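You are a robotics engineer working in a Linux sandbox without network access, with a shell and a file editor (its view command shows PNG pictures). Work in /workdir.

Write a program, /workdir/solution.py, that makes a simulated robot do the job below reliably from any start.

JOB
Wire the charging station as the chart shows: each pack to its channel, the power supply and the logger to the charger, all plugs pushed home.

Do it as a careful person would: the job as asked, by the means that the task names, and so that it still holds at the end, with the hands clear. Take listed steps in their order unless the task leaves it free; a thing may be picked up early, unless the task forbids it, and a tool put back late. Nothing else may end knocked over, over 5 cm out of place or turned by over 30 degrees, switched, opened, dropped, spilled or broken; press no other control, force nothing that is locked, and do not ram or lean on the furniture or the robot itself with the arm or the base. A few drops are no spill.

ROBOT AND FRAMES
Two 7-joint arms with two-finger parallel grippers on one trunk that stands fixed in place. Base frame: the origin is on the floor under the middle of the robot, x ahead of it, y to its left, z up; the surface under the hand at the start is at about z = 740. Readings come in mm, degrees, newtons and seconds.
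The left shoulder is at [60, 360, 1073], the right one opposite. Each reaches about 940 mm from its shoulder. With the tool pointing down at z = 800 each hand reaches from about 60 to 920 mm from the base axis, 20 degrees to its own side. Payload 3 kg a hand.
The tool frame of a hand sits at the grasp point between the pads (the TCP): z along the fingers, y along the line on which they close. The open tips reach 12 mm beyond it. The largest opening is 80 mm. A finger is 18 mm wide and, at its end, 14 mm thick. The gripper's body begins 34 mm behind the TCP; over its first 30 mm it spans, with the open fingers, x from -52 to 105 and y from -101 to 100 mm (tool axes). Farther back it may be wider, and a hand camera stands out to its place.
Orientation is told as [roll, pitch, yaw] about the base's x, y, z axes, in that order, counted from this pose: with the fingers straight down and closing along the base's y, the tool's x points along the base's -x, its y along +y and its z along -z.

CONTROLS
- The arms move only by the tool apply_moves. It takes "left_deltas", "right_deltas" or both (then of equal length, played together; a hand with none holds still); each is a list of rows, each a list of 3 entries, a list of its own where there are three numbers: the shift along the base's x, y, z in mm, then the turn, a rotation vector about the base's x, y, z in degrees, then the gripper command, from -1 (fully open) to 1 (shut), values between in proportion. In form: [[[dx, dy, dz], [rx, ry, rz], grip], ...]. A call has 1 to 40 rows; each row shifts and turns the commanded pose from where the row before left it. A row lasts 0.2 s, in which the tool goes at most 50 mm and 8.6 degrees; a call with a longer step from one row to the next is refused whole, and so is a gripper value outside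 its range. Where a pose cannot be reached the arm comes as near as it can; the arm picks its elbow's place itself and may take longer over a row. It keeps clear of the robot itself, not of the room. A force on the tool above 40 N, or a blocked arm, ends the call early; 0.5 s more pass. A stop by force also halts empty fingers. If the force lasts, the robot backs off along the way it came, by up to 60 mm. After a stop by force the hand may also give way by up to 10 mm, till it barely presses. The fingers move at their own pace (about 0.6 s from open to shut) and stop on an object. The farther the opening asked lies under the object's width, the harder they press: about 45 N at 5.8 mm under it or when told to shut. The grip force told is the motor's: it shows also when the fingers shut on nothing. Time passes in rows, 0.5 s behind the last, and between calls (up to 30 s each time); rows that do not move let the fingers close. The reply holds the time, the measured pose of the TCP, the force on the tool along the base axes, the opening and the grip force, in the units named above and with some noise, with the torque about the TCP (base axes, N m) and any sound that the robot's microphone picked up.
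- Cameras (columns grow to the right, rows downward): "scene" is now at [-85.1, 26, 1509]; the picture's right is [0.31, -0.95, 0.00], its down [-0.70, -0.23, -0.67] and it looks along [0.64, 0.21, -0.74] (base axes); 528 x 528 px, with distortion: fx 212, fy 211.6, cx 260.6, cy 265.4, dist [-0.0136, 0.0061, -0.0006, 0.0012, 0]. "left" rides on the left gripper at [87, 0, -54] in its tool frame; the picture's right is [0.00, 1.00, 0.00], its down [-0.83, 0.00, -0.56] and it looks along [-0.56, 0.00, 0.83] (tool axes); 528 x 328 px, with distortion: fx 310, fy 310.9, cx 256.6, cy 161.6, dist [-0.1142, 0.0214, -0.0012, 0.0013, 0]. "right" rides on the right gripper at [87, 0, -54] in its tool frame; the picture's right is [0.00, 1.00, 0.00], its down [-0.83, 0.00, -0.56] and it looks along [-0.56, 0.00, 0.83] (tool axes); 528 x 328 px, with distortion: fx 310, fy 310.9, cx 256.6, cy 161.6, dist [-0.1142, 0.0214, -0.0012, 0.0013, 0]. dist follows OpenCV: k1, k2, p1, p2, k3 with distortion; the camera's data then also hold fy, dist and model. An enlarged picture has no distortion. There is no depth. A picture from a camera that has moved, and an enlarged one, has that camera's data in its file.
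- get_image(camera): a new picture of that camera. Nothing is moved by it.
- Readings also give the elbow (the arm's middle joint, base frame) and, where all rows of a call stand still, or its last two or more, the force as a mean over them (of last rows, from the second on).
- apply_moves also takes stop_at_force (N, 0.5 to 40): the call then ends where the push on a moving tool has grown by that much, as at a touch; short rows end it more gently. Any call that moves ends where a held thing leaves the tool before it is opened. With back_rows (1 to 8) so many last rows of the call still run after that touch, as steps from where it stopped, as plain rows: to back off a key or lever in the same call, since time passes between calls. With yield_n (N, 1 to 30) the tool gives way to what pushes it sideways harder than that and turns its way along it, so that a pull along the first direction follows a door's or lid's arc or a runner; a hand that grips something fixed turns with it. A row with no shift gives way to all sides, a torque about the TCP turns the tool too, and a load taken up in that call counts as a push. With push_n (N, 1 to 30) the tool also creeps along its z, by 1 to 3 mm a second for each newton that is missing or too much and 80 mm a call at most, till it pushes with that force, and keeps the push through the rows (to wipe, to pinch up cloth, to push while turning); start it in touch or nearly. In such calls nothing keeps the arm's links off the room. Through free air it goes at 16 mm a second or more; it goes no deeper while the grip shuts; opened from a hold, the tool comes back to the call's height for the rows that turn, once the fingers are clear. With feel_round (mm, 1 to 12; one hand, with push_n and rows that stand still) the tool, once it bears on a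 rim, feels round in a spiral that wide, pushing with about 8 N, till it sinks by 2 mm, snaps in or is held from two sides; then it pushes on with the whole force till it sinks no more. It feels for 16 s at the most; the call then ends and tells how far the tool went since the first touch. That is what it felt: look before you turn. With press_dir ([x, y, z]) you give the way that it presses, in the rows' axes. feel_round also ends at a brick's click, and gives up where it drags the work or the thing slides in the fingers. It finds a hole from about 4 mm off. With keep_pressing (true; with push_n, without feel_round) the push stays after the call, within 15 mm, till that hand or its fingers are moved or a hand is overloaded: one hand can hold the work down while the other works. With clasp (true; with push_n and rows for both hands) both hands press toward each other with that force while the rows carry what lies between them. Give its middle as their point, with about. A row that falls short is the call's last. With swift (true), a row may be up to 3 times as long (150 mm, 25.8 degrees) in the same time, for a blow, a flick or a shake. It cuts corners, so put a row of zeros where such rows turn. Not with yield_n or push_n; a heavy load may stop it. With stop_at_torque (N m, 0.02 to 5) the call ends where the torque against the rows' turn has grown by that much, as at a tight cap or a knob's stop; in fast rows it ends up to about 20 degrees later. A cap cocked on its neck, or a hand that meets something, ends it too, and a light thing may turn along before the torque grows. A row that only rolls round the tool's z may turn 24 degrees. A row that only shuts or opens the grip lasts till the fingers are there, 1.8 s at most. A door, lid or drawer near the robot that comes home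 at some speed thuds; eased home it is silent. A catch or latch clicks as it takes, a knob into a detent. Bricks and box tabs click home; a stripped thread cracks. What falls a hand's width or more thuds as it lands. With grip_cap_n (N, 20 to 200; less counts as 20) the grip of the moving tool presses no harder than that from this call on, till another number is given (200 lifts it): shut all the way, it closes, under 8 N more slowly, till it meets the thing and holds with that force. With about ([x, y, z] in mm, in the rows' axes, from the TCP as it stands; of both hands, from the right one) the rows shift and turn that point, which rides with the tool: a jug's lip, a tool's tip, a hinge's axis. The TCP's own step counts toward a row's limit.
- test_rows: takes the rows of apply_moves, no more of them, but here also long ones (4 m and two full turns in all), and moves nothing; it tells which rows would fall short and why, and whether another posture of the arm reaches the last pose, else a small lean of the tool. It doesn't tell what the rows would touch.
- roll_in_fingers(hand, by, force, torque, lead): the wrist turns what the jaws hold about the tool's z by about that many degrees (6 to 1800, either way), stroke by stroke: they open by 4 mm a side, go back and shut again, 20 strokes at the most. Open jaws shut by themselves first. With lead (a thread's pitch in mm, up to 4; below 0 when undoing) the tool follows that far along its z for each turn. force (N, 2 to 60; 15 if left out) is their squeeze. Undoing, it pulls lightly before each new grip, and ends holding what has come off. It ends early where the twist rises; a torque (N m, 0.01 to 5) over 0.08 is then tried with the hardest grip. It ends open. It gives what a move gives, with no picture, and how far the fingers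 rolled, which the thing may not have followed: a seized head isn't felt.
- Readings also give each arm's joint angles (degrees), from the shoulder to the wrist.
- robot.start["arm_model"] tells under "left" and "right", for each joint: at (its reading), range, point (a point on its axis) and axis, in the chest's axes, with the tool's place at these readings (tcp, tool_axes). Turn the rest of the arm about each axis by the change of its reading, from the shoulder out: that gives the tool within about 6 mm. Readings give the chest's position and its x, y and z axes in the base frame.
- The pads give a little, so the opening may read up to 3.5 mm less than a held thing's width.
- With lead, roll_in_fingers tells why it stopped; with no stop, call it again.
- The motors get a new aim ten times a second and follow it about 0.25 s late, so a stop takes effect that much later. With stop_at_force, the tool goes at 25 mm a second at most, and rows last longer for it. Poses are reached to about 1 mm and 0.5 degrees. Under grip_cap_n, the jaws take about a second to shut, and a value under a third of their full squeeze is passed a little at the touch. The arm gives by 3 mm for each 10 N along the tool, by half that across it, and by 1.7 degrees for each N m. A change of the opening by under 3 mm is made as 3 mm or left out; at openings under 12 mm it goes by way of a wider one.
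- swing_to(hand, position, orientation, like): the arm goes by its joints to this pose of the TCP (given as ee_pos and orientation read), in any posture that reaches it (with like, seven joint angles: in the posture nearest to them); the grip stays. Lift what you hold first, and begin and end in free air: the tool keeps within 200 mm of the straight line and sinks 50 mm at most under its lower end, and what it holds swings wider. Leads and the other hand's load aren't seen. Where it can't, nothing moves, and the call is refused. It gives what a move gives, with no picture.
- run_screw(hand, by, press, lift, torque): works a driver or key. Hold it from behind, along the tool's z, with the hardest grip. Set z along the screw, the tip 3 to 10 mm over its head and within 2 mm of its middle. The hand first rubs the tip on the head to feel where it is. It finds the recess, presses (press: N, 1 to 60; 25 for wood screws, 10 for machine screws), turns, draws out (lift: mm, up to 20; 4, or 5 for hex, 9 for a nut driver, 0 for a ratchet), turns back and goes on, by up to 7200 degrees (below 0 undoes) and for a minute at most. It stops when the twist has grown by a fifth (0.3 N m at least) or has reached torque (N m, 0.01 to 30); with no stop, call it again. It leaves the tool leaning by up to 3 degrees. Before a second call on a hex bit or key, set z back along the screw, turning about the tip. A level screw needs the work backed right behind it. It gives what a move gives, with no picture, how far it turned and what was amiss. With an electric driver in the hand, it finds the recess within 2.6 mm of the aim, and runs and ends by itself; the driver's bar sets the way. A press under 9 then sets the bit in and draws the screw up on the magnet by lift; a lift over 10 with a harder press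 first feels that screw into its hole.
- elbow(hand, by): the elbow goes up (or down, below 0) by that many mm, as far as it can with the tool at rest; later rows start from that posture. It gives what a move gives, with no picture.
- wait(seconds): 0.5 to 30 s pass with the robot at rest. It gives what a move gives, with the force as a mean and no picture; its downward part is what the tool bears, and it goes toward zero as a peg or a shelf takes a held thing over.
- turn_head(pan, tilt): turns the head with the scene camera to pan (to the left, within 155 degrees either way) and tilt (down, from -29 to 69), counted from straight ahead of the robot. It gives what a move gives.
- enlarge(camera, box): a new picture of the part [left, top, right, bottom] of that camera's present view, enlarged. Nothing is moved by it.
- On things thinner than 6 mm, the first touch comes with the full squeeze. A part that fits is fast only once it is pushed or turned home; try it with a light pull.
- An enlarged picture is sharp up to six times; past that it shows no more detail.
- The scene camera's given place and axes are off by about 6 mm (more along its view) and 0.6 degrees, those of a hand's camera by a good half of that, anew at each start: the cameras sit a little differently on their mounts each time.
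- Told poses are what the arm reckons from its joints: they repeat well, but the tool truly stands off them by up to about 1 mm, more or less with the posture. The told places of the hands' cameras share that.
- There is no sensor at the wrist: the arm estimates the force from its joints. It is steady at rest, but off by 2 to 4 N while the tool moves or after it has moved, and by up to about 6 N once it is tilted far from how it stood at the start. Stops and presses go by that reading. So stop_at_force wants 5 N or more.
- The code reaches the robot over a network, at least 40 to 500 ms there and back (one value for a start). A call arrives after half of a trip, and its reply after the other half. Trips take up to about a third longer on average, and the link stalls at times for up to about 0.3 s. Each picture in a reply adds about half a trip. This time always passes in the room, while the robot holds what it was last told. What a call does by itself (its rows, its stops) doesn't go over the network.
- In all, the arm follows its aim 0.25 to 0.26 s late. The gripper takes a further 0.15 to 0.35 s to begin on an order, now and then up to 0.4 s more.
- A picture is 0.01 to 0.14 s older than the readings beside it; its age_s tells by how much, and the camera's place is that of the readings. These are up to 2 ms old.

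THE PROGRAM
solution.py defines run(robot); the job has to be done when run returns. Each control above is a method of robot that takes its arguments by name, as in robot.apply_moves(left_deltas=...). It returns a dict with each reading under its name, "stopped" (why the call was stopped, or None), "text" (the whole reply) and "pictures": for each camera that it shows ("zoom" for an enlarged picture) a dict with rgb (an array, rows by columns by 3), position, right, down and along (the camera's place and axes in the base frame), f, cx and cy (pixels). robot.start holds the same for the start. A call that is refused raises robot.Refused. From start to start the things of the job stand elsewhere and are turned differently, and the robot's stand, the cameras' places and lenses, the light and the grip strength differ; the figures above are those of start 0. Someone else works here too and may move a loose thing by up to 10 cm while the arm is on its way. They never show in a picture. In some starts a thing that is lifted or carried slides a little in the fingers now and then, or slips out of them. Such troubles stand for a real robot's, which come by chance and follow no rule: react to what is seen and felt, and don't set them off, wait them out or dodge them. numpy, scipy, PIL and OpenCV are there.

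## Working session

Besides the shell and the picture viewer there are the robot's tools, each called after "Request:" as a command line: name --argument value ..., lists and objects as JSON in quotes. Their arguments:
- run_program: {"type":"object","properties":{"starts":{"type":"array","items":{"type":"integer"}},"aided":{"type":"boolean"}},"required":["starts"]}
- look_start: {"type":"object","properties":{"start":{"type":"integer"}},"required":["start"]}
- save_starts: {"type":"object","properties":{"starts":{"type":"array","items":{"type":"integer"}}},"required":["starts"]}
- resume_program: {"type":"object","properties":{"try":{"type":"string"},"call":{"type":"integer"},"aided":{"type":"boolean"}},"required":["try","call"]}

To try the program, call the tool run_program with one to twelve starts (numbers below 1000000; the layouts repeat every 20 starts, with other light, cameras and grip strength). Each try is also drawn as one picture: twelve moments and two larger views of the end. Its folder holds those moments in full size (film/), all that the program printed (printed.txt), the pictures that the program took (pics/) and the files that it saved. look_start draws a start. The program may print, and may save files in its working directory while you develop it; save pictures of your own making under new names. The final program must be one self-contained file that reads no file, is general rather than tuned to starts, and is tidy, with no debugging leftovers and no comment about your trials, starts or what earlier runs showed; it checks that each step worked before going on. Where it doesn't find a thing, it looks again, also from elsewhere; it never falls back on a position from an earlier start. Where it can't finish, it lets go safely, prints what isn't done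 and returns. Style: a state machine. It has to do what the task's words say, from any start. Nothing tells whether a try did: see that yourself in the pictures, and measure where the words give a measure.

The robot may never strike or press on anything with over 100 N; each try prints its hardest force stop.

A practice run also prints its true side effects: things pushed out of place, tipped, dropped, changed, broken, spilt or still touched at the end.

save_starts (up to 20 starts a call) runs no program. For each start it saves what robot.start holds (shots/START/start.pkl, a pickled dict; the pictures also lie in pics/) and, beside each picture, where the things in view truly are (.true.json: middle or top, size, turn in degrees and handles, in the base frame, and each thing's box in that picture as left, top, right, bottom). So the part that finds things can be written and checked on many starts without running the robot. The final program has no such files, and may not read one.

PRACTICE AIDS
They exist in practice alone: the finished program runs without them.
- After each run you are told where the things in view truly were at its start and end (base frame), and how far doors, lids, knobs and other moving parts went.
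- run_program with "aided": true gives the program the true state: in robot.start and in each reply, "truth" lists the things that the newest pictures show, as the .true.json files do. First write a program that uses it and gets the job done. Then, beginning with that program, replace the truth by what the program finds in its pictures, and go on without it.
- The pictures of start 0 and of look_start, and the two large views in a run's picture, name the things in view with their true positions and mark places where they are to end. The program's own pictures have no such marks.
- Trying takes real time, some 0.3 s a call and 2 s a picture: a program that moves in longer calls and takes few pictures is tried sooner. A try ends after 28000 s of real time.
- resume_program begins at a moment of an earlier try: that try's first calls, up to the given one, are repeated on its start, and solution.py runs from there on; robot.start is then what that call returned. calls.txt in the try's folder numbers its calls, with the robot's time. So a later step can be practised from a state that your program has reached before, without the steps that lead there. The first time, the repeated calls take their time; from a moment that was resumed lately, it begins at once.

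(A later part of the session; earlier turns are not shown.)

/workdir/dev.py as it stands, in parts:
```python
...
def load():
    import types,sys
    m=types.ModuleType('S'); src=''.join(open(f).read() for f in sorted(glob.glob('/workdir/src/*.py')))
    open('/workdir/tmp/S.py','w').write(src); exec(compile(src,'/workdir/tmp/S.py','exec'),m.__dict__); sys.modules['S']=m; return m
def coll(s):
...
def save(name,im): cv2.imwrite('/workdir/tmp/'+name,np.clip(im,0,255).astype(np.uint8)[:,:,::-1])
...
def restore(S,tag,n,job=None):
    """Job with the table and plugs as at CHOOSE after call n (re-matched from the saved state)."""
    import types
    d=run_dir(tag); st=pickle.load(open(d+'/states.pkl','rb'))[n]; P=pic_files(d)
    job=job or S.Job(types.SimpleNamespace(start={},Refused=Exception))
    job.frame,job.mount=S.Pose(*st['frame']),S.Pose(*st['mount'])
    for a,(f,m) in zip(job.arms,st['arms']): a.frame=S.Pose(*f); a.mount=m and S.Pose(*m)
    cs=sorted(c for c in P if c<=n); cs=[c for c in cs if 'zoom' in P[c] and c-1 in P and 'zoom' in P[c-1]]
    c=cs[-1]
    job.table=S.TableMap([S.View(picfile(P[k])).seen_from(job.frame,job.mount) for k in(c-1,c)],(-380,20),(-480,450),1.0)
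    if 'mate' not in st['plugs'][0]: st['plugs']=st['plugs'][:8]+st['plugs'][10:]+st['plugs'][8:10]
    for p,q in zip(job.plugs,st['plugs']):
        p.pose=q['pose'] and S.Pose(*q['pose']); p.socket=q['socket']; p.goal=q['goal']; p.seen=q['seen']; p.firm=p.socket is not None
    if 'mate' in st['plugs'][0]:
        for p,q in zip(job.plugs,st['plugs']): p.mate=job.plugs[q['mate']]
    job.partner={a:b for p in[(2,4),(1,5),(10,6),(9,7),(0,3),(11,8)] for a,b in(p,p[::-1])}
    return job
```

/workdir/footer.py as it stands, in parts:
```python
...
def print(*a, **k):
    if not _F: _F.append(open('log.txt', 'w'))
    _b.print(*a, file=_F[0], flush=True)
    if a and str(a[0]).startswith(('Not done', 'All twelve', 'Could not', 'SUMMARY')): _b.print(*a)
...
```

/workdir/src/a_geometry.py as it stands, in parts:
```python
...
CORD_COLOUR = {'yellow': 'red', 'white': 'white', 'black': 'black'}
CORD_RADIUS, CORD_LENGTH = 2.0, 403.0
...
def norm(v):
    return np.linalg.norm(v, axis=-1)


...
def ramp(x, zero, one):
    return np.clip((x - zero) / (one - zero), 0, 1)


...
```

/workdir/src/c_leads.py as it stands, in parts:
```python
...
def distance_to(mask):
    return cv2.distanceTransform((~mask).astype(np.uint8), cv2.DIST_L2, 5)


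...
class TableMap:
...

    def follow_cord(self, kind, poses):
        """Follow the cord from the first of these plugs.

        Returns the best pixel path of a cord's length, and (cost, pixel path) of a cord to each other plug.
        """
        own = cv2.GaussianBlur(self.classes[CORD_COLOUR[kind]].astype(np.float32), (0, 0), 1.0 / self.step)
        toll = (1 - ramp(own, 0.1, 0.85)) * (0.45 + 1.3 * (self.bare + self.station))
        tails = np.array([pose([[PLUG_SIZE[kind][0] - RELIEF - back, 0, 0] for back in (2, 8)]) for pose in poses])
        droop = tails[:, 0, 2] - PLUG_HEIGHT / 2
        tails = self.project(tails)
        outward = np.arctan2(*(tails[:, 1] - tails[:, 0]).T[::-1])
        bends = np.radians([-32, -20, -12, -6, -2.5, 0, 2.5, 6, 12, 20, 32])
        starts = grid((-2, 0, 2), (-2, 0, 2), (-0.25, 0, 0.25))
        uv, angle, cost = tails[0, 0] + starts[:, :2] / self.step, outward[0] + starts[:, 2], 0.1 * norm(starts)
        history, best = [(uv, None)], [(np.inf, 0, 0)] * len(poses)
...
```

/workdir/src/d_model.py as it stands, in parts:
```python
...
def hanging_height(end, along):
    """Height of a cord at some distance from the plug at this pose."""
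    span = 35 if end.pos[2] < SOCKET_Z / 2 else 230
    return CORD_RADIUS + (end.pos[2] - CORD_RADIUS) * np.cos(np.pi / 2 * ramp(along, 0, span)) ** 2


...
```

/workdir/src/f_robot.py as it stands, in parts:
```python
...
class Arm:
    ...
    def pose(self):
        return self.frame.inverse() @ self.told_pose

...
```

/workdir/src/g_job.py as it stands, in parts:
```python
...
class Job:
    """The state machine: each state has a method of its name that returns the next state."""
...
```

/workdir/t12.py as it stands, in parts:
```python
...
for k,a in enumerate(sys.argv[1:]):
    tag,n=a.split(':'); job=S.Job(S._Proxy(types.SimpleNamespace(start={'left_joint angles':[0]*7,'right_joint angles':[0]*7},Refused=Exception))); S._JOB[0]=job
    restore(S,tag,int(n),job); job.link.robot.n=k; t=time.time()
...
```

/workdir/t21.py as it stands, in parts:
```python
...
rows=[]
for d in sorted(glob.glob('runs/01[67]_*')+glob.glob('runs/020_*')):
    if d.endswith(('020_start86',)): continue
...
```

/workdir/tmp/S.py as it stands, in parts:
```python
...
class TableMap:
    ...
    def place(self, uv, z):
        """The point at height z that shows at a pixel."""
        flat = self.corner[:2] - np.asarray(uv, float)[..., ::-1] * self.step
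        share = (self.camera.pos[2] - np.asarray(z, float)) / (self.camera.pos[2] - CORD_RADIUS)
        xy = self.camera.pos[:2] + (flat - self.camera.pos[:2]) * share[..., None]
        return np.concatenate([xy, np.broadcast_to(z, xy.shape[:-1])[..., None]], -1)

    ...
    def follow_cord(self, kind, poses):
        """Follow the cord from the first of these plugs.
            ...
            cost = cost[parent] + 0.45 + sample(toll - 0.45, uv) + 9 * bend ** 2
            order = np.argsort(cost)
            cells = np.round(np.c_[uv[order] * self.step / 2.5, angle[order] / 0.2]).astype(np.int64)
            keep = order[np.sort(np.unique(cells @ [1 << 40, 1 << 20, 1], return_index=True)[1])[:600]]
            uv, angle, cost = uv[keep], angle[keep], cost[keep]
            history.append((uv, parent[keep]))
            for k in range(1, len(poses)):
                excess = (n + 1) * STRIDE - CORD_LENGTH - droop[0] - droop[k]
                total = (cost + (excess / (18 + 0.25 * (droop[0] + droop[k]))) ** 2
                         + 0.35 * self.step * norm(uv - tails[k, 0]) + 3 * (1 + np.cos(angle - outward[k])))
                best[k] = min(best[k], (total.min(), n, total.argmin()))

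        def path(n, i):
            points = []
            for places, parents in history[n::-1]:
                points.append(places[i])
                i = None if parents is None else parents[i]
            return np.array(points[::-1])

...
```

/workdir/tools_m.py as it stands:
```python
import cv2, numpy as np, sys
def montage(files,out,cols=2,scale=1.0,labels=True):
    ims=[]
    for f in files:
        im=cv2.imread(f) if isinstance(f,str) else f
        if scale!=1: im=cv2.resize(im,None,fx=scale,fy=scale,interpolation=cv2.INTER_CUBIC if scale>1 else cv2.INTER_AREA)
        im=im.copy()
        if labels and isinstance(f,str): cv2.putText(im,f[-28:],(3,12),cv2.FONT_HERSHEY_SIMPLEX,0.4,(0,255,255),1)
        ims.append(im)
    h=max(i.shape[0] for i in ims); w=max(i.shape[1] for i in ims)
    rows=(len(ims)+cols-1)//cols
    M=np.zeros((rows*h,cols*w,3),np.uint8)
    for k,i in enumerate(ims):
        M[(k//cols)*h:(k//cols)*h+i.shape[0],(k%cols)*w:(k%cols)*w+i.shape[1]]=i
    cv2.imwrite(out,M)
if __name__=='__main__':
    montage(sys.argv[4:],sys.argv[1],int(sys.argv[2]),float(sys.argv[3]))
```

```bash
cd /workdir && sed -n 1,110p src/a_geometry.py; nproc; free -g
```

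```text
"""Wire the charging station as its chart shows.

All planning is done in the station's frame: the origin lies on the table under
the middle of the row of sockets, x runs into the sockets, y to the left, z up.
Lengths are in mm, angles in degrees.
"""
import copy
import enum
import functools
import itertools

import cv2
import numpy as np
from scipy import ndimage
from scipy.optimize import least_squares
from scipy.spatial.transform import Rotation

# --------------------------------------------------------------------------
# Shapes of the equipment
# --------------------------------------------------------------------------
TABLE_Z = 740.0
SOCKET_Z = 32.0
SOCKET_Y = np.array([295, 225, 165, 100, 60, 20, -20, -60, -100, -165, -225, -295.0])
SOCKET_KIND = ['black', 'yellow', 'yellow', 'black', 'yellow', 'yellow',
               'yellow', 'yellow', 'white', 'yellow', 'yellow', 'white']
SOCKET_NAMES = ['the power supply', 'the outer left pack', 'the inner left pack', 'DC IN', 'channel 1', 'channel 2',
                'channel 3', 'channel 4', 'LOG', 'the inner right pack', 'the outer right pack', 'the logger']
SUPPLY, DC_IN, LOG, LOGGER = 0, 3, 8, 11
PACKS = (1, 2, 9, 10)
CHANNELS = (4, 5, 6, 7)
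PACK_HUES = {'orange': 22, 'green': 125, 'blue': 215, 'purple': 272}
HOLE = {'yellow': (15.0, 7.9), 'white': (13.4, 5.7), 'black': (6.6, 6.6)}
# Blocks of the station: front x, middle y, half width, top z.
STATION_BLOCKS = ([(-6, 0, 331, 8), (0, 0, 124, 76)]
                  + [(0, SOCKET_Y[k], 22, 55) for k in PACKS]
                  + [(0, SOCKET_Y[k], 27, 64) for k in (SUPPLY, LOGGER)])
TABLE_FRONT, TABLE_LEFT = -335.0, 398.0
# Along a plug from its middle: rear of the body, shoulder, tip; then its width.
PLUG_SIZE = {'yellow': (-17.0, 9.0, 17.0, 17.0), 'white': (-17.5, 8.5, 17.5, 17.0), 'black': (-18.0, 8.0, 18.0, 12.0)}
LEAST_OUTLINE = {'yellow': 25, 'white': 15, 'black': 5}
PLUG_HEIGHT, RELIEF = 12.0, 7.0
CORD_COLOUR = {'yellow': 'red', 'white': 'white', 'black': 'black'}
CORD_RADIUS, CORD_LENGTH = 2.0, 403.0
CHART_CORNERS = ((180, 330, 100), (180, -330, 330))

# A hand's frame sits at its grasp point: x ahead, y along the closing line, z up the fingers.
PAD_CORNER = (-9.0, 9.1, -9.45)
FINGER_TIP, FINGER = 12.0, 14.0    # reach beyond the grasp point, thickness
SHOULDER = {'left': np.array([60, 360, 1073.0]), 'right': np.array([60, -360, 1073.0])}
PARKING = {'left': (460, 570, 1030), 'right': (440, -420, 1030)}
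LOW_ELBOW = 1370.0  # in the base frame: an elbow that sags further brings the joints near their limits
HEAD_MOUNT_SPREAD, HAND_MOUNT_SPREAD = (6, 0.6), (3, 0.35)    # how far a camera sits off its told place and axes
TILT = 15.0
CARRY_Z, HOVER_Z = 62.0, 76.0
SLACK_X = -55.0    # along this line the cords of seated plugs stay slack, even if they are caught
CLEAR_Z = 200.0    # a cord that clings to a finger has slipped off at this height
SWEEP_Z = 13.3     # fingertips at this height pass over a plug that lies flat
MOST_TRIES = 40    # on one loose plug
PATIENCE = 4       # tries on a loose plug before a seated one is taken out to make room
MOST_PRESSES = 3   # tries on a seated plug


# --------------------------------------------------------------------------
# Geometry
# --------------------------------------------------------------------------
def turn(yaw=0.0, pitch=0.0, roll=0.0):
    """Rotation by roll about x, then pitch about y, then yaw about z."""
    a, b, c = np.radians([yaw, pitch, roll])
    ca, sa, cb, sb, cc, sc = np.cos(a), np.sin(a), np.cos(b), np.sin(b), np.cos(c), np.sin(c)
    return np.array([[ca * cb, ca * sb * sc - sa * cc, ca * sb * cc + sa * sc],
                     [sa * cb, sa * sb * sc + ca * cc, sa * sb * cc - ca * sc],
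                     [-sb, cb * sc, cb * cc]])


def wrap(angle):
    return (angle + 180) % 360 - 180


def norm(v):
    return np.linalg.norm(v, axis=-1)


def grid(*axes):
    return np.array(list(itertools.product(*axes)), float)


def ramp(x, zero, one):
    return np.clip((x - zero) / (one - zero), 0, 1)


def crossings(first, second):
    """For each step of one path: 1 or -1 where it crosses another path, by the side that it comes from."""
    def cross(u, v):
        return u[..., 0] * v[..., 1] - u[..., 1] * v[..., 0]

    a, b = np.diff(first, axis=0)[:, None], np.diff(second, axis=0)
    offset, area = second[:-1] - first[:-1, None], cross(a, b) + 1e-12
    s, t = cross(offset, b) / area, cross(offset, a) / area
    return (np.sign(area) * ((s >= 0) & (s < 1) & (t >= 0) & (t < 1))).sum(1)


class Pose:
    """Place and axes of one frame in another."""

    def __init__(self, pos, axes):
        self.pos, self.axes = np.array(pos, float), axes

    def __call__(self, points):
        return np.asarray(points, float) @ self.axes.T + self.pos

2
               total        used        free      shared  buff/cache   available
Mem:               3           0           3           0           0           3
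Swap:              0           0           0
```

```bash
cd /workdir && python3 show.py 028_109 113 134 244 290 425 447
```

```text
(no output)
```

View /workdir/tmp/m.png

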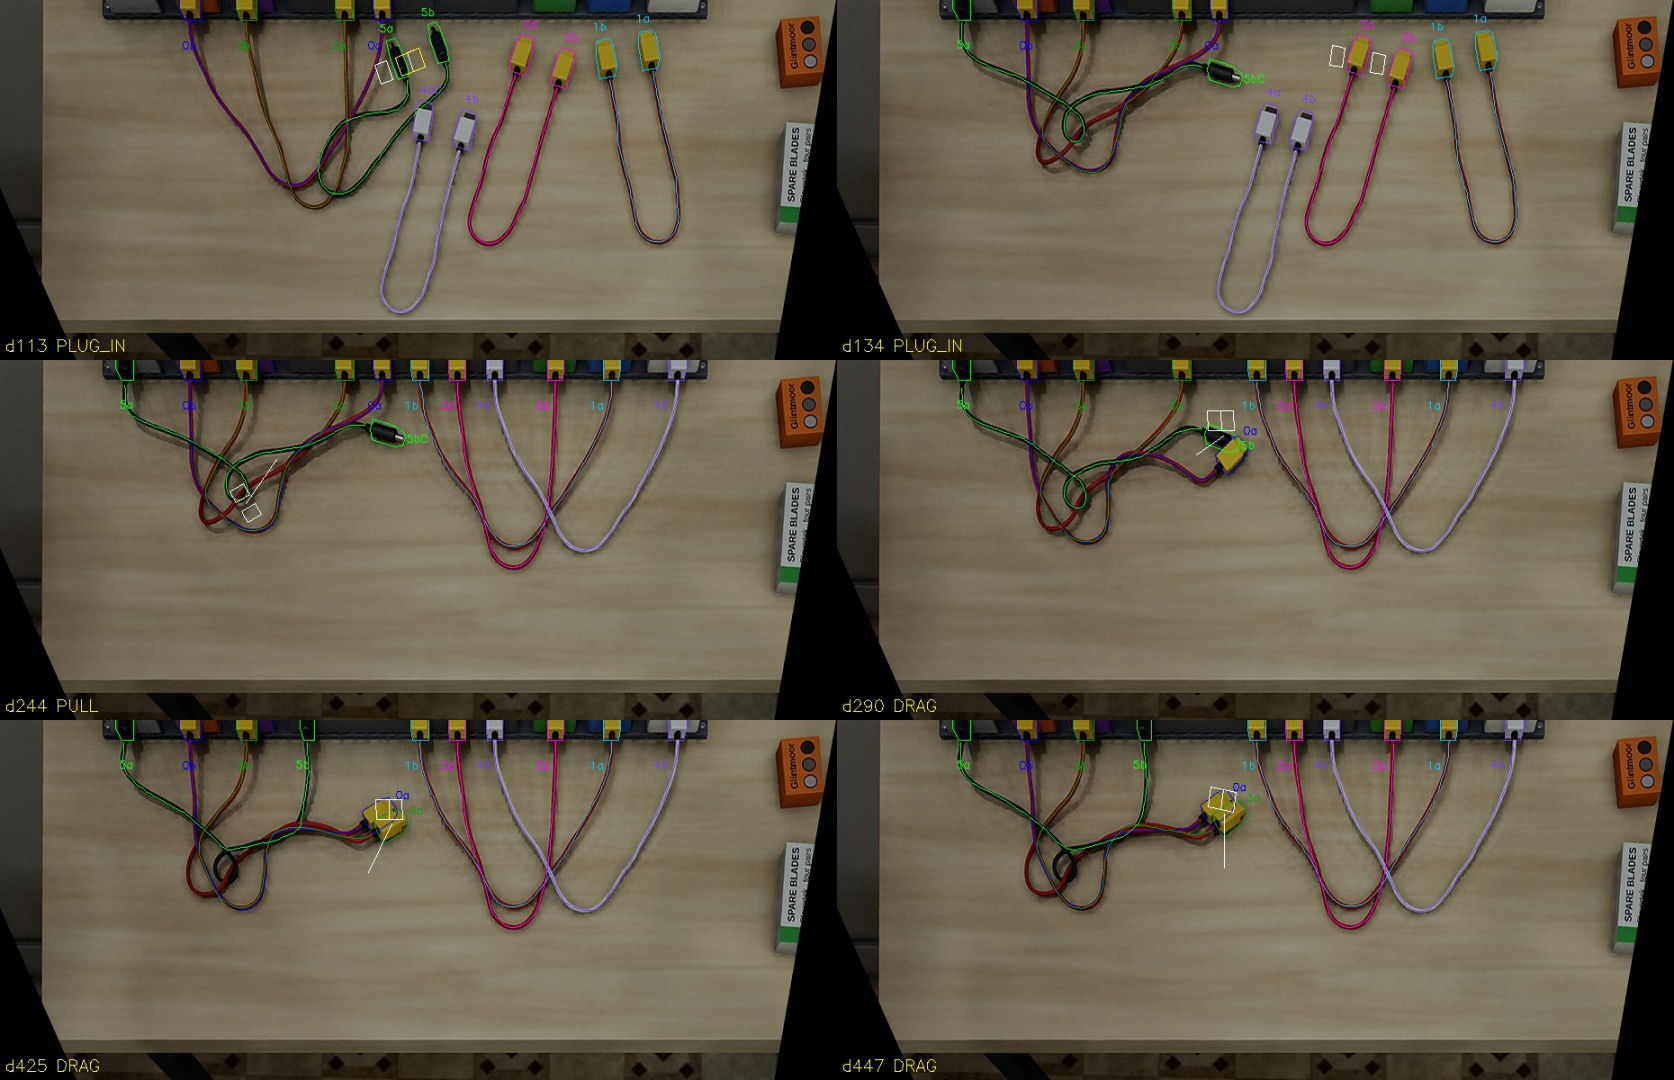

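```bash
cd /workdir && cat > t28.py <<'EOF'
# 3-D length of traced cords over many surveys
from dev import *
import sys,os,types
S=load()
rows=[]
for d in sorted(glob.glob('runs/028_*'))[:12]:
    tag=d.split('/')[-1].replace('_start','_')
    st=pickle.load(open(d+'/states.pkl','rb'))
    for n in list(st)[::3]:
        job=S.Job(types.SimpleNamespace(start={'left_joint angles':[0]*7,'right_joint angles':[0]*7},Refused=Exception))
        restore(S,tag,n,job)
        ps=[p for p in job.plugs if p.kind=='yellow']
        for a in ps:
            b=a.mate
            if ps.index(a)>ps.index(b) or not(a.seen and b.seen): continue
            L0=S.CORD_LENGTH
            _,[(c,path)]=job.table.follow_cord('yellow',[a.pose,b.pose])
            along=S.STRIDE*np.arange(len(path))
            z=np.maximum(S.hanging_height(a.pose,along),S.hanging_height(b.pose,along[::-1]))
            P=np.vstack([a.tail,job.table.place(path,z)[1:-1],b.tail])
            L=S.norm(np.diff(P,axis=0)).sum()
            ns=(a.socket is not None)+(b.socket is not None)
            rows.append((ns,c,L,len(path)*4-26*ns))
    print(tag,flush=True)
r=np.array(rows); np.save('tmp/len.npy',r)
for ns in range(3):
    q=r[r[:,0]==ns]; print(ns,len(q),'cost',np.percentile(q[:,1],[5,50,95]),'L3d',np.percentile(q[:,2],[1,5,25,50,75,95,99]),'flat',np.percentile(q[:,3],[1,5,25,50,75,95,99]))
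EOF
time python3 t28.py | tail -3
```

```text
0 118 cost [ 6.44  7.44 10.84] L3d [392.34 396.29 398.22 399.46 400.68 402.38 576.54] flat [323.4 400.  404.  404.  408.  408.  408. ]
1 39 cost [ 5.01  7.28 12.85] L3d [375.   386.92 395.48 397.78 400.41 411.21 423.17] flat [373.04 381.6  394.   398.   402.   406.4  417.44]
2 147 cost [ 5.71  7.03 11.8 ] L3d [368.83 388.9  395.04 396.83 398.14 399.99 402.75] flat [360.   381.2  392.   396.   396.   404.   406.16]
real	1m3.726s
user	1m0.497s
sys	0m2.111s
```

```bash
cd /workdir && cp -r src old/src_v6 && python3 - <<'EOF'
import re
p='src/c_leads.py'; s=open(p).read()
s=s.replace('''    def follow_cord(self, kind, poses):
        """Follow the cord from the first of these plugs.

        Returns the best pixel path of a cord's length, and (cost, pixel path) of a cord to each other plug.
        """
        own = cv2.GaussianBlur(self.classes[CORD_COLOUR[kind]].astype(np.float32), (0, 0), 1.0 / self.step)
''','''    def follow_cord(self, kind, poses, taken=None):
        """Follow the cord from the first of these plugs; taken is the pixel path of another cord of that colour.

        Returns the best pixel path of a cord's length, and (cost, pixel path) of a cord to each other plug.
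        """
        own = self.classes[CORD_COLOUR[kind]].astype(np.float32)
        if taken is not None:
            line = cv2.polylines(np.zeros(own.shape, np.uint8), [np.round(taken).astype(np.int32)], False, 1)
            own = own * ramp(distance_to(line > 0) * self.step, CORD_RADIUS, CORD_RADIUS + 1.5)
        own = cv2.GaussianBlur(own, (0, 0), 1.0 / self.step)
''')
open(p,'w').write(s)
EOF
cat > t29.py <<'EOF'
# joint tracing of two leads
from dev import *
import sys,os,types
from tools_m import montage
S=load()
def length(T,a,b,path):
    along=S.STRIDE*np.arange(len(path))
    z=np.maximum(S.hanging_height(a.pose,along),S.hanging_height(b.pose,along[::-1]))
    return S.norm(np.diff(np.vstack([a.tail,T.place(path,z)[1:-1],b.tail]),axis=0)).sum()
def tr(T,l,taken):
    r=[]
    for k in (1,-1):
        c,p=T.follow_cord('yellow',[e.pose for e in l[::k]],taken)[1][0]; r.append((c,p[::k]))
    return min(r,key=lambda x:x[0])
def joint(T,l1,l2):
    out=[]
    for k in (1,-1):
        a,b=(l1,l2)[::k]
        c1,p1=tr(T,a,None); c2,p2=tr(T,b,p1); c1,p1=tr(T,a,p2); c2,p2=tr(T,b,p1)
        out.append((c1+c2,(c1,c2)[::k],(p1,p2)[::k]))
    return min(out,key=lambda x:x[0])
if __name__=='__main__':
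  tag=sys.argv[1]; fs=[]
  for n in map(int,sys.argv[4:]):
    job=S.Job(types.SimpleNamespace(start={'left_joint angles':[0]*7,'right_joint angles':[0]*7},Refused=Exception))
    restore(S,tag,n,job); T=job.table
    a,b=job.plugs[int(sys.argv[2])],job.plugs[int(sys.argv[3])]
    s=f'{n}:'
    for m,pairing in enumerate((((a,a.mate),(b,b.mate)),((b,a.mate),(a,b.mate)))):
        single=[tr(T,l,None)[0] for l in pairing]
        c,cs,ps=joint(T,*pairing)
        s+=' | single %.1f joint %.1f L %s'%(sum(single),c,np.round([length(T,*l,p) for l,p in zip(pairing,ps)]))
        im=np.ascontiguousarray(cv2.resize(np.clip(T.rgb*1.3,0,255).astype(np.uint8),None,fx=1.5,fy=1.5))
        for p,col in zip(ps,((0,255,255),(0,255,0))): cv2.polylines(im,[np.round(p*1.5).astype(np.int32)],False,col,1)
        im=im[:380,150:800].copy(); cv2.putText(im,f'{n} {m} %.1f'%c,(5,370),0,0.7,(255,255,255),2); save(f'j{n}_{m}.png',im); fs.append(f'tmp/j{n}_{m}.png')
    print(s,flush=True)
  montage(fs[-8:],'tmp/m.png',2,1.0,False)
EOF
time python3 t29.py 028_109 0 6 113 134 244 290 343 356 369 382 395 408 425 447 459 472 488 501 519
```

```text
113: | single 13.0 joint 16.4 L [394. 397.] | single 14.8 joint 15.8 L [384. 407.]
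134: | single 23.8 joint 33.8 L [391. 377.] | single 23.6 joint 33.7 L [363. 407.]
244: | single 22.9 joint 33.5 L [398. 374.] | single 23.1 joint 32.8 L [363. 404.]
290: | single 24.5 joint 31.3 L [381. 398.] | single 25.5 joint 31.3 L [387. 401.]
343: | single 23.8 joint 30.2 L [387. 397.] | single 24.5 joint 31.0 L [380. 404.]
356: | single 22.0 joint 31.7 L [385. 401.] | single 23.6 joint 29.5 L [376. 410.]
369: | single 25.6 joint 32.0 L [374. 414.] | single 25.2 joint 33.0 L [389. 396.]
382: | single 24.7 joint 30.7 L [373. 414.] | single 23.8 joint 31.7 L [391. 398.]
395: | single 23.5 joint 31.0 L [393. 402.] | single 24.8 joint 30.0 L [381. 418.]
408: | single 24.4 joint 30.3 L [391. 402.] | single 25.5 joint 30.6 L [376. 413.]
425: | single 23.1 joint 31.0 L [371. 411.] | single 23.2 joint 28.1 L [388. 393.]
447: | single 24.0 joint 30.7 L [374. 402.] | single 24.1 joint 31.6 L [385. 394.]
459: | single 25.4 joint 33.1 L [380. 406.] | single 25.0 joint 32.9 L [390. 395.]
472: | single 26.9 joint 32.1 L [376. 412.] | single 24.6 joint 30.3 L [391. 390.]
488: | single 25.0 joint 30.9 L [362. 433.] | single 23.6 joint 30.0 L [414. 387.]
501: | single 24.9 joint 31.2 L [364. 428.] | single 24.4 joint 28.5 L [410. 389.]
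519: | single 22.2 joint 30.0 L [367. 402.] | single 22.6 joint 31.4 L [389. 382.]
real	1m47.753s
user	1m46.708s
sys	0m0.447s
```

View /workdir/tmp/m.png

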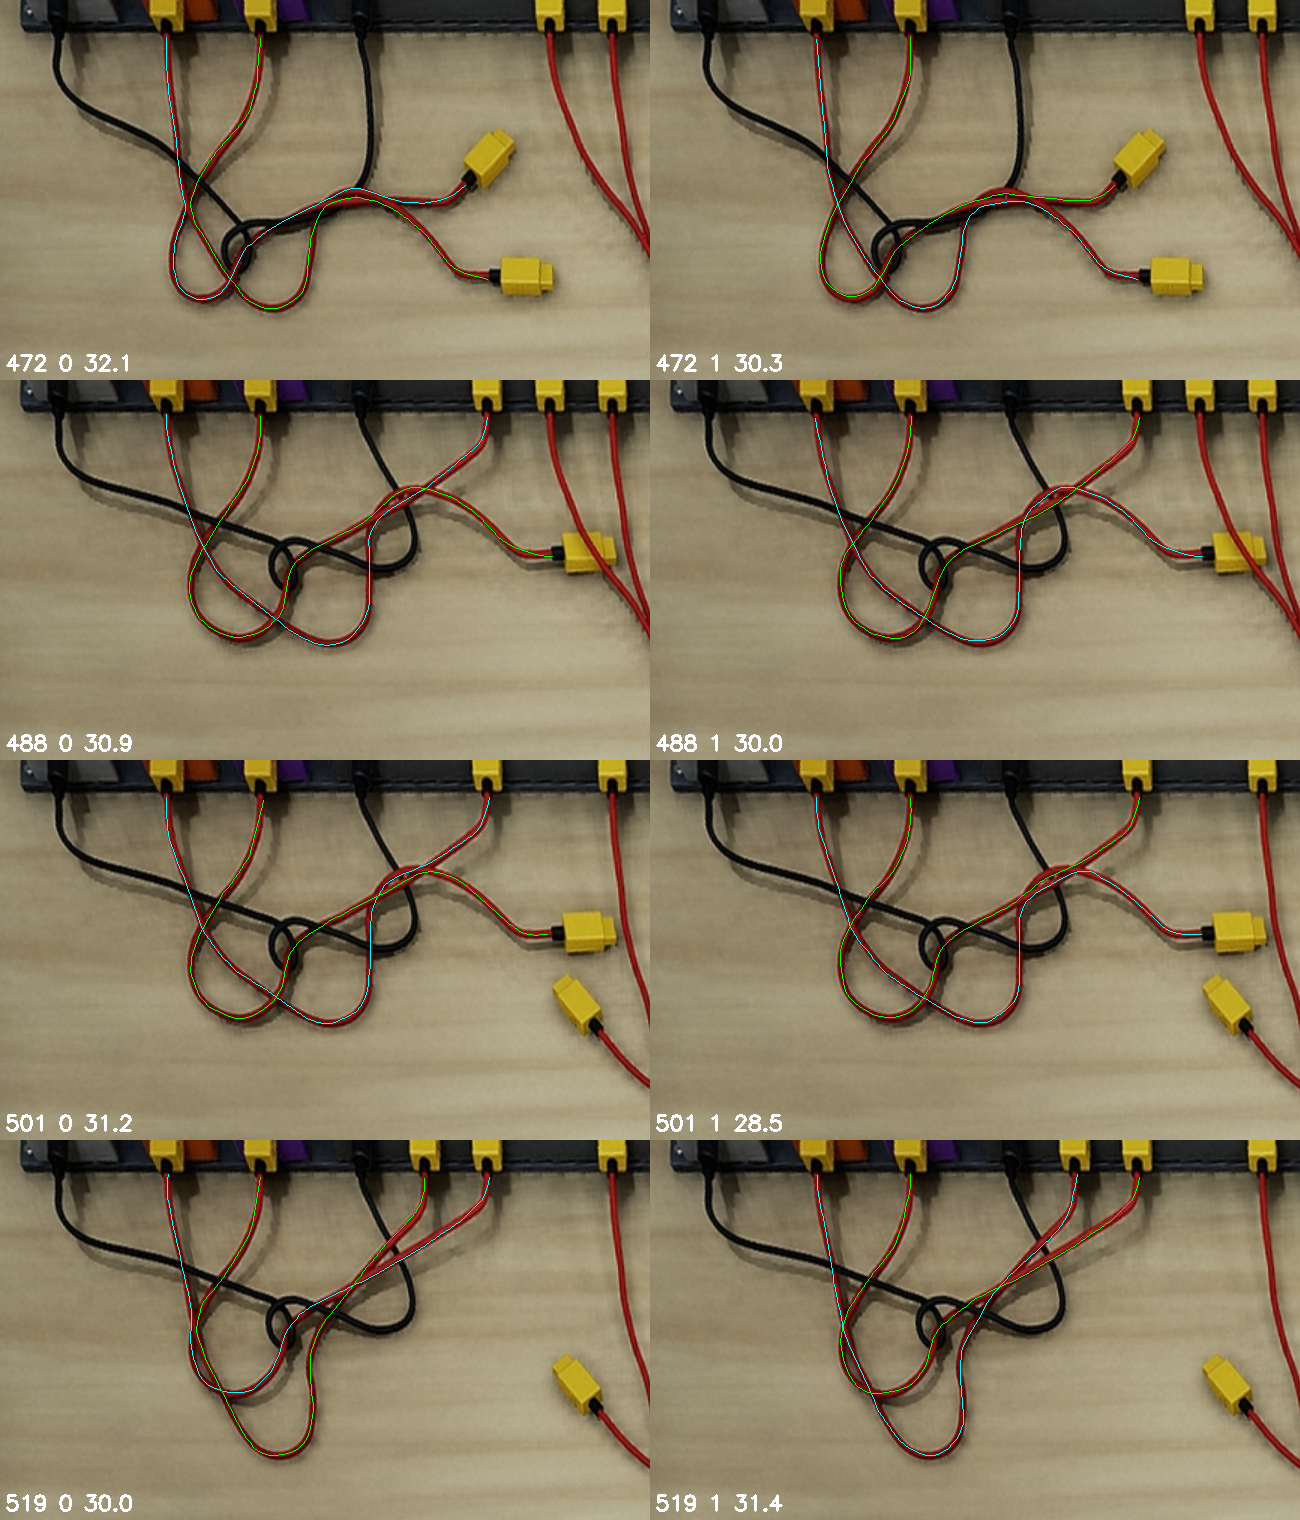

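```bash
cd /workdir && cat > t30.py <<'EOF'
# moments at which the identity of two loose yellow plugs did not follow from where they were
from dev import *
import sys,os,types,itertools
import t29
S=t29.S
def sur(a,b): return np.interp(S.norm(np.array(a[0])-b[0]),(0,5,40,150,600),(0,0.5,8,12,20))
out=[]
for d in sorted(glob.glob('runs/02[0-8]_*')+glob.glob('runs/01[6-9]_*')):
    if not os.path.exists(d+'/states.pkl'): continue
    tag=d.split('/')[-1].replace('_start','_')
    st=pickle.load(open(d+'/states.pkl','rb')); ns=list(st)
    for m,n in zip(ns,ns[1:]):
        A,B=st[m]['plugs'],st[n]['plugs']
        if 'mate' not in B[0]: continue
        for i,j in itertools.combinations(range(8),2):
            if B[i]['mate']==j or B[i]['socket'] is not None or B[j]['socket'] is not None: continue
            if not all(x[k]['pose'] for x in(A,B) for k in(i,j)): continue
            dm=sur(A[i]['pose'],B[j]['pose'])+sur(A[j]['pose'],B[i]['pose'])-sur(A[i]['pose'],B[i]['pose'])-sur(A[j]['pose'],B[j]['pose'])
            if dm<6: out.append((tag,n,i,j,dm))
print(len(out)); pickle.dump(out,open('tmp/amb.pkl','wb'))
for tag,n,i,j,dm in out:
    job=S.Job(types.SimpleNamespace(start={'left_joint angles':[0]*7,'right_joint angles':[0]*7},Refused=Exception))
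    try: restore(S,tag,n,job)
    except Exception as e: print(tag,n,'restore failed'); continue
    T=job.table; a,b=job.plugs[i],job.plugs[j]
    c=[sum(min(t29.tr(T,l,None)[0],40) for l in pairing) for pairing in(((a,a.mate),(b,b.mate)),((b,a.mate),(a,b.mate)))]
    print(tag,n,i,j,'motion %.1f link %.1f'%(dm,c[1]-c[0]),flush=True)
EOF
time python3 t30.py
```

```text
23
016_59 219 1 7 motion 4.0 link 25.8
017_66 612 0 6 motion 1.4 link -1.7
017_66 612 1 6 motion 5.5 link 53.4
017_66 650 0 6 motion -0.6 link 19.3
017_66 675 0 6 motion 0.7 link 2.4
017_66 688 0 6 motion 0.8 link 23.7
020_86 765 3 4 motion 5.4 link 33.2
020_87 407 2 6 motion -0.0 link 10.7
023_75 498 3 5 motion -6.8 link 20.1
023_87 549 0 3 motion -0.3 link 0.3
023_87 574 0 3 motion -4.2 link 4.0
023_87 670 0 3 motion 0.0 link 5.5
027_27 333 0 3 motion 5.7 link 7.4
027_27 462 0 3 motion 4.5 link 10.4
027_27 523 0 3 motion 0.3 link 11.2
027_27 550 0 2 motion 4.8 link 20.7
028_109 356 0 6 motion 0.2 link 1.6
028_109 369 0 6 motion 1.0 link -0.4
028_109 382 0 6 motion 2.2 link -0.9
028_109 395 0 6 motion -0.7 link 1.3
028_109 425 0 6 motion -0.1 link 0.1
028_109 447 0 6 motion 4.5 link 0.1
028_109 459 0 6 motion 2.4 link -0.4
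real	0m32.427s
user	0m31.809s
sys	0m0.558s
```

```bash
cd /workdir && cat > t31.py <<'EOF'
# collect surveys in which two red cords are hard to tell apart (true pairing known from the run's end)
from dev import *
import sys,os,types,itertools,re
import t29
S=t29.S
part=int(sys.argv[1]); out=[]
ds=sorted(glob.glob('runs/02[678]_*')+glob.glob('runs/020_*')+glob.glob('runs/023_start87')+glob.glob('runs/017_start66'))
for d in ds[part::2]:
    if not os.path.exists(d+'/states.pkl'): continue
    tag=d.split('/')[-1].replace('_start','_')
    st=pickle.load(open(d+'/states.pkl','rb')); last={}
    for n in st:
        B=st[n]['plugs']
        if 'mate' not in B[0]: continue
        job=S.Job(types.SimpleNamespace(start={'left_joint angles':[0]*7,'right_joint angles':[0]*7},Refused=Exception))
        try: restore(S,tag,n,job)
        except Exception as e: continue
        T=job.table; ps=job.plugs[:8]
        if not all(p.seen for p in ps): continue
        link={}; paths={}
        for i in range(8):
            o=[j for j in range(8) if j!=i]
            for j,(c,p) in zip(o,T.follow_cord('yellow',[ps[i].pose]+[ps[j].pose for j in o])[1]):
                link[i,j]=link[j,i]=min(link.get((i,j),40),c)
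        for i,j in itertools.combinations(range(8),2):
            a,b=ps[i],ps[j]; k,l=ps.index(a.mate),ps.index(b.mate)
            if k==j or i>k and j>l or (i>k and (k,l)>(i,j) and False): continue
            if i>k: continue
            m=link[j,k]+link[i,l]-link[i,k]-link[j,l]
            key=(i,j); pos=np.array([ps[q].pose.pos for q in (i,j,k,l)])
            if m<9 and (key not in last or abs(pos-last[key]).max()>8):
                last[key]=pos; out.append((tag,n,i,j,m))
    print(tag,len(out),flush=True)
pickle.dump(out,open(f'tmp/hard{part}.pkl','wb'))
EOF
(OMP_NUM_THREADS=1 python3 t31.py 0 > tmp/h0.txt & OMP_NUM_THREADS=1 python3 t31.py 1 > tmp/h1.txt; wait); tail -n 2 tmp/h0.txt tmp/h1.txt
```

```text
Still running in the background as job /tmp/bash_jobs.1000/655363759173 (pid 10749).
```

```bash
cd /workdir && tail -n 2 tmp/h0.txt tmp/h1.txt; cat /tmp/bash_jobs.1000/655363759173/stderr | tail; python3 -c "
import pickle,numpy as np
h=pickle.load(open('tmp/hard0.pkl','rb'))+pickle.load(open('tmp/hard1.pkl','rb'))
m=np.array([x[4] for x in h]); print(len(h),np.histogram(m,[-50,-9,-4,-2,0,2,4,6,9]))
print([ (x[0],x[1],x[2],x[3],round(float(x[4]),1)) for x in h if x[4]<-1])
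"
```

```text
==> tmp/h0.txt <==
028_96 148
028_98 152

==> tmp/h1.txt <==
028_97 207
028_99 212
364 (array([  6,   9,   4,  39, 129,  68,  45,  64]), array([-50,  -9,  -4,  -2,   0,   2,   4,   6,   9]))
[('017_66', 284, 0, 7, -14.6), ('017_66', 293, 0, 7, -1.8), ('017_66', 396, 0, 6, -5.1), ('017_66', 412, 0, 6, -4.8), ('017_66', 428, 0, 6, -6.8), ('017_66', 441, 0, 6, -8.7), ('017_66', 454, 0, 6, -7.7), ('017_66', 546, 0, 6, -1.1), ('017_66', 612, 0, 6, -1.7), ('017_66', 637, 0, 6, -1.4), ('028_109', 472, 0, 6, -2.3), ('028_109', 488, 0, 6, -1.4), ('028_115', 129, 0, 4, -12.6), ('020_86', 602, 0, 4, -6.7), ('020_86', 602, 0, 5, -15.7), ('020_86', 707, 0, 4, -11.2), ('020_86', 707, 0, 5, -11.2), ('020_86', 765, 0, 5, -2.2), ('020_86', 862, 0, 5, -2.2), ('020_86', 1059, 0, 5, -7.2), ('020_86', 1101, 0, 5, -6.7), ('023_87', 560, 0, 3, -3.3), ('023_87', 909, 0, 3, -1.1), ('026_107', 611, 0, 2, -1.5), ('026_95', 155, 0, 4, -6.6), ('026_95', 155, 0, 5, -12.2), ('028_97', 230, 2, 5, -1.1)]
```

```bash
cd /workdir && cat > t32.py <<'EOF'
# joint evidence on the hard cases
from dev import *
import sys,os,types,itertools
import t29
S=t29.S
src=open('tmp/S.py').read().replace('excess / (18 + 0.25 * (droop[0] + droop[k]))','excess / (TOL[0] + TOL[1] * (droop[0] + droop[k]))')
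exec(compile(src,'x','exec'),S.__dict__)
part=int(sys.argv[1])
h=pickle.load(open('tmp/hard0.pkl','rb'))+pickle.load(open('tmp/hard1.pkl','rb'))
h=[x for x in h if x[0] not in('017_66','020_86') and x[4]<3.0][part::2]
out=[]
for tag,n,i,j,m in h:
    job=S.Job(types.SimpleNamespace(start={'left_joint angles':[0]*7,'right_joint angles':[0]*7},Refused=Exception))
    restore(S,tag,n,job); T=job.table; a,b=job.plugs[i],job.plugs[j]; res={}
    for tol in ((18,0.25),(9,0.05)):
        S.TOL=tol; r=[]
        for pairing in(((a,a.mate),(b,b.mate)),((b,a.mate),(a,b.mate))):
            rr=[]
            for l1,l2 in(pairing,pairing[::-1]):
                f=lambda l,t:T.follow_cord('yellow',[e.pose for e in l],t)[1][0]
                c1,p1=f(l1[::-1],None); c2,p2=f(l2,p1); c1,p1=f(l1,p2)
                rr.append((c1,c2,t29.length(T,*l1,p1),t29.length(T,*l2,p2)))
            r.append(rr)
        res[tol]=np.array(r)
    out.append((tag,n,i,j,m,res)); print(tag,n,flush=True)
pickle.dump(out,open(f'tmp/joint{part}.pkl','wb'))
EOF
(OMP_NUM_THREADS=1 python3 t32.py 0 > tmp/h0.txt & sleep 3; OMP_NUM_THREADS=1 python3 t32.py 1 > tmp/h1.txt; wait); wc -l tmp/h0.txt tmp/h1.txt
```

```text
  88 tmp/h0.txt
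  87 tmp/h1.txt
 175 total
```

```bash
cd /workdir && cat > t33.py <<'EOF'
import pickle,numpy as np
J=pickle.load(open('tmp/joint0.pkl','rb'))+pickle.load(open('tmp/joint1.pkl','rb'))
J=[x for x in J if not(x[0]=='028_109' and 356<=x[1]<=408)]
sg=np.array([-1 if x[0]=='028_109' and x[1]>=425 and (x[2],x[3])==(0,6) else 1 for x in J])
def rep(name,d):
    d=d*sg
    # best scale of a logistic fit
    ks=np.linspace(0.05,4,80); ll=[np.logaddexp(0,-k*d).mean() for k in ks]
    print('%-34s wrong %3d  <-2: %2d  median %.1f  loss %.3f at k %.2f'%(name,(d<0).sum(),(d<-2).sum(),np.median(d),min(ll),ks[np.argmin(ll)]), np.sort(d)[:6].round(1))
    return d
print(len(J)); rep('single',np.array([x[4] for x in J]))
for tol in J[0][5]:
    R=np.array([x[5][tol] for x in J])
    for wd in (0,6,10,14,20):
      for cap in (4,99):
        c=R[...,0]+R[...,1]+(np.minimum(((R[...,2]-R[...,3])/wd)**2/2,cap) if wd else 0)
        c=c.min(2); rep(f'{tol} diff {wd} cap {cap}',c[:,1]-c[:,0])
    for sd in (4,6,9):
        c=R[...,0]+R[...,1]+2*np.log1p(((R[...,2:]-397)/sd)**2/2).sum(-1)
        c=c.min(2); d=rep(f'{tol} abs {sd}',c[:,1]-c[:,0])
    for sd in (5,8,12):
        c=R[...,0]+R[...,1]+2*np.log1p(((R[...,2]-R[...,3])/sd)**2/2)
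        c=c.min(2); d=rep(f'{tol} logdiff {sd}',c[:,1]-c[:,0])
        if sd==8: print([(x[0],x[1],round(float(v),1)) for x,v in zip(J,d) if v<0 or x[0]=='028_109'])
EOF
python3 t33.py
```

```text
171
single                             wrong  29  <-2:  4  median 1.2  loss 0.563 at k 0.75 [-12.6 -12.2  -6.6  -3.3  -1.5  -1.1]
(18, 0.25) diff 0 cap 4            wrong  73  <-2:  8  median 0.3  loss 0.655 at k 0.30 [-4.8 -3.7 -3.3 -2.4 -2.4 -2.3]
(18, 0.25) diff 0 cap 99           wrong  73  <-2:  8  median 0.3  loss 0.655 at k 0.30 [-4.8 -3.7 -3.3 -2.4 -2.4 -2.3]
(18, 0.25) diff 6 cap 4            wrong  15  <-2:  5  median 3.7  loss 0.231 at k 0.85 [-4.8 -3.7 -2.4 -2.3 -2.3 -1.9]
(18, 0.25) diff 6 cap 99           wrong  18  <-2:  9  median 11.5  loss 0.305 at k 0.20 [-67.7 -10.8 -10.5 -10.   -9.2  -6. ]
(18, 0.25) diff 10 cap 4           wrong  17  <-2:  6  median 3.5  loss 0.264 at k 0.80 [-4.8 -3.5 -2.9 -2.7 -2.4 -2.3]
(18, 0.25) diff 10 cap 99          wrong  19  <-2:  6  median 4.2  loss 0.332 at k 0.50 [-27.9  -4.9  -3.3  -3.   -2.9  -2.7]
(18, 0.25) diff 14 cap 4           wrong  25  <-2:  6  median 2.4  loss 0.336 at k 0.90 [-5.  -3.2 -2.3 -2.2 -2.1 -2. ]
(18, 0.25) diff 14 cap 99          wrong  25  <-2:  7  median 2.5  loss 0.391 at k 0.70 [-16.7  -3.3  -3.2  -2.4  -2.2  -2.1]
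(18, 0.25) diff 20 cap 4           wrong  36  <-2:  5  median 1.4  loss 0.464 at k 0.80 [-6.9 -3.4 -2.5 -2.3 -2.1 -1.9]
(18, 0.25) diff 20 cap 99          wrong  36  <-2:  5  median 1.4  loss 0.480 at k 0.75 [-10.6  -3.4  -2.5  -2.3  -2.1  -1.9]
(18, 0.25) abs 4                   wrong  18  <-2:  4  median 7.1  loss 0.190 at k 0.55 [-11.7  -3.3  -3.2  -2.5  -1.9  -1.3]
(18, 0.25) abs 6                   wrong  18  <-2:  4  median 5.0  loss 0.221 at k 0.65 [-10.3  -3.2  -2.8  -2.2  -1.5  -1.4]
(18, 0.25) abs 9                   wrong  18  <-2:  4  median 3.2  loss 0.275 at k 0.85 [-8.9 -3.3 -2.4 -2.  -1.8 -1.7]
(18, 0.25) logdiff 5               wrong  16  <-2:  7  median 5.3  loss 0.203 at k 0.65 [-7.6 -3.2 -3.1 -2.8 -2.3 -2.2]
(18, 0.25) logdiff 8               wrong  18  <-2:  6  median 3.9  loss 0.243 at k 0.75 [-7.5 -3.3 -2.5 -2.3 -2.3 -2.2]
[('020_87', 330, -0.9), ('028_109', 113, 1.8), ('028_109', 198, 3.5), ('028_109', 425, 6.8), ('028_109', 459, 1.9), ('028_109', 488, 2.7), ('020_76', 275, -0.3), ('023_87', 302, -3.3), ('023_87', 320, -2.2), ('023_87', 549, -2.3), ('026_107', 586, -1.7), ('026_91', 280, -0.5), ('028_127', 299, -1.3), ('020_81', 179, -1.6), ('026_101', 245, -1.1), ('028_109', 97, 2.5), ('028_109', 182, 3.1), ('028_109', 290, -0.9), ('028_109', 447, 2.9), ('028_109', 472, 6.4), ('028_109', 519, 4.2), ('020_80', 237, -1.2), ('023_87', 273, -1.2), ('023_87', 302, -2.3), ('023_87', 320, -2.5), ('023_87', 560, -7.5), ('023_87', 909, -0.3), ('026_89', 457, -0.6)]
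(18, 0.25) logdiff 12              wrong  21  <-2:  5  median 2.7  loss 0.299 at k 0.90 [-7.4 -3.3 -2.3 -2.2 -2.2 -1.8]
(9, 0.05) diff 0 cap 4             wrong  29  <-2:  8  median 2.9  loss 0.477 at k 0.40 [-24.1 -19.5  -4.9  -4.2  -4.2  -2.7]
(9, 0.05) diff 0 cap 99            wrong  29  <-2:  8  median 2.9  loss 0.477 at k 0.40 [-24.1 -19.5  -4.9  -4.2  -4.2  -2.7]
(9, 0.05) diff 6 cap 4             wrong  21  <-2:  7  median 6.6  loss 0.310 at k 0.40 [-24.1 -19.5  -4.6  -4.3  -4.2  -2.8]
(9, 0.05) diff 6 cap 99            wrong  19  <-2: 11  median 12.9  loss 0.256 at k 0.20 [-16.9 -16.5 -16.1 -12.7  -8.5  -5.6]
(9, 0.05) diff 10 cap 4            wrong  20  <-2:  8  median 6.1  loss 0.332 at k 0.40 [-23.6 -19.5  -5.5  -4.7  -4.2  -2.5]
(9, 0.05) diff 10 cap 99           wrong  20  <-2: 10  median 6.3  loss 0.365 at k 0.30 [-28.5 -21.  -10.4  -8.8  -6.5  -5.8]
(9, 0.05) diff 14 cap 4            wrong  23  <-2:  6  median 4.7  loss 0.373 at k 0.40 [-21.9 -19.7  -5.3  -4.3  -4.1  -3.9]
(9, 0.05) diff 14 cap 99           wrong  24  <-2:  7  median 4.7  loss 0.476 at k 0.25 [-55.  -22.3 -17.1  -6.5  -5.3  -4.3]
(9, 0.05) diff 20 cap 4            wrong  24  <-2:  7  median 3.9  loss 0.417 at k 0.40 [-21.7 -21.   -5.3  -5.3  -3.1  -3. ]
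(9, 0.05) diff 20 cap 99           wrong  25  <-2:  8  median 3.8  loss 0.545 at k 0.25 [-69.  -22.6 -20.6  -5.3  -5.3  -3.1]
(9, 0.05) abs 4                    wrong  19  <-2:  7  median 9.2  loss 0.258 at k 0.30 [-23.7 -18.8  -6.3  -5.2  -3.8  -2.7]
(9, 0.05) abs 6                    wrong  19  <-2:  6  median 7.1  loss 0.294 at k 0.35 [-23.1 -19.7  -5.7  -4.7  -4.6  -2.3]
(9, 0.05) abs 9                    wrong  20  <-2:  6  median 5.6  loss 0.338 at k 0.40 [-22.7 -20.4  -5.2  -5.1  -4.   -2.2]
(9, 0.05) logdiff 5                wrong  19  <-2:  8  median 7.8  loss 0.284 at k 0.35 [-21.4 -21.   -5.6  -5.1  -3.8  -3.6]
(9, 0.05) logdiff 8                wrong  20  <-2:  8  median 6.4  loss 0.319 at k 0.40 [-21.4 -21.2  -5.1  -4.9  -4.3  -3.4]
[('020_87', 330, -1.0), ('028_109', 113, 3.4), ('028_109', 198, 7.3), ('028_109', 425, -4.3), ('028_109', 459, -0.0), ('028_109', 488, 5.5), ('023_87', 302, -1.6), ('023_87', 549, -5.1), ('023_87', 896, -1.4), ('026_91', 280, -0.7), ('028_127', 299, -1.0), ('028_127', 361, -0.3), ('020_79', 231, -1.4), ('020_81', 179, -3.0), ('026_101', 245, -0.5), ('028_109', 97, 4.8), ('028_109', 182, 6.3), ('028_109', 290, 0.6), ('028_109', 447, 6.2), ('028_109', 472, 5.0), ('028_109', 519, 8.2), ('020_80', 237, -1.1), ('023_87', 273, -0.6), ('023_87', 302, -4.9), ('023_87', 320, -2.0), ('023_87', 560, -21.4), ('023_87', 812, -1.2), ('023_87', 909, -3.4), ('026_95', 155, -21.2)]
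(9, 0.05) logdiff 12               wrong  22  <-2:  7  median 5.3  loss 0.353 at k 0.40 [-21.4 -21.3  -5.   -4.9  -4.2  -3.3]
```

```bash
cd /workdir && python3 show.py 028_115 | cut -c1-200 | head -12; python3 -c "
from tools_m import montage
montage(['runs/028_start115/d129_survey.jpg','runs/026_start95/d155_survey.jpg','runs/023_start87/d560_survey.jpg','runs/023_start87/d549_survey.jpg'],'tmp/m.png',2,0.9,False)"
```

```text
c49 3a y PLUG_IN>6 l 0.0 |ok
c65 3b y PLUG_IN>10 r 0.0 |ok
c81 1b y PLUG_IN>7 l 0.0 |ok
c97 1a y PLUG_IN>9 l 2.2 |ok
c113 2b y PLUG_IN>1 l 0.0 |ok
c129 2a y PLUG_IN>5 l 2.8 |MISS[ 8.5 -0.1 -2.1] |laydown
c151 2a y PLUG_IN>5 l 1.6 |ok
c168 5a b PLUG_IN>0 l 2.6 |ok
c184 5b b PLUG_IN>3 l 10.2 SLIDE ENTRY (pitch 10 z 12) |TAKE: the fingers did not get a clean hold of the black lead
c199 4a w PLUG_IN>11 r 2.9 SLIDE ENTRY |ok
c220 4b w PLUG_IN>8 l 4.5 ENTRY |ok
c239 0b y PLUG_IN>4 l 6.4 SLIDE ENTRY |ok
```

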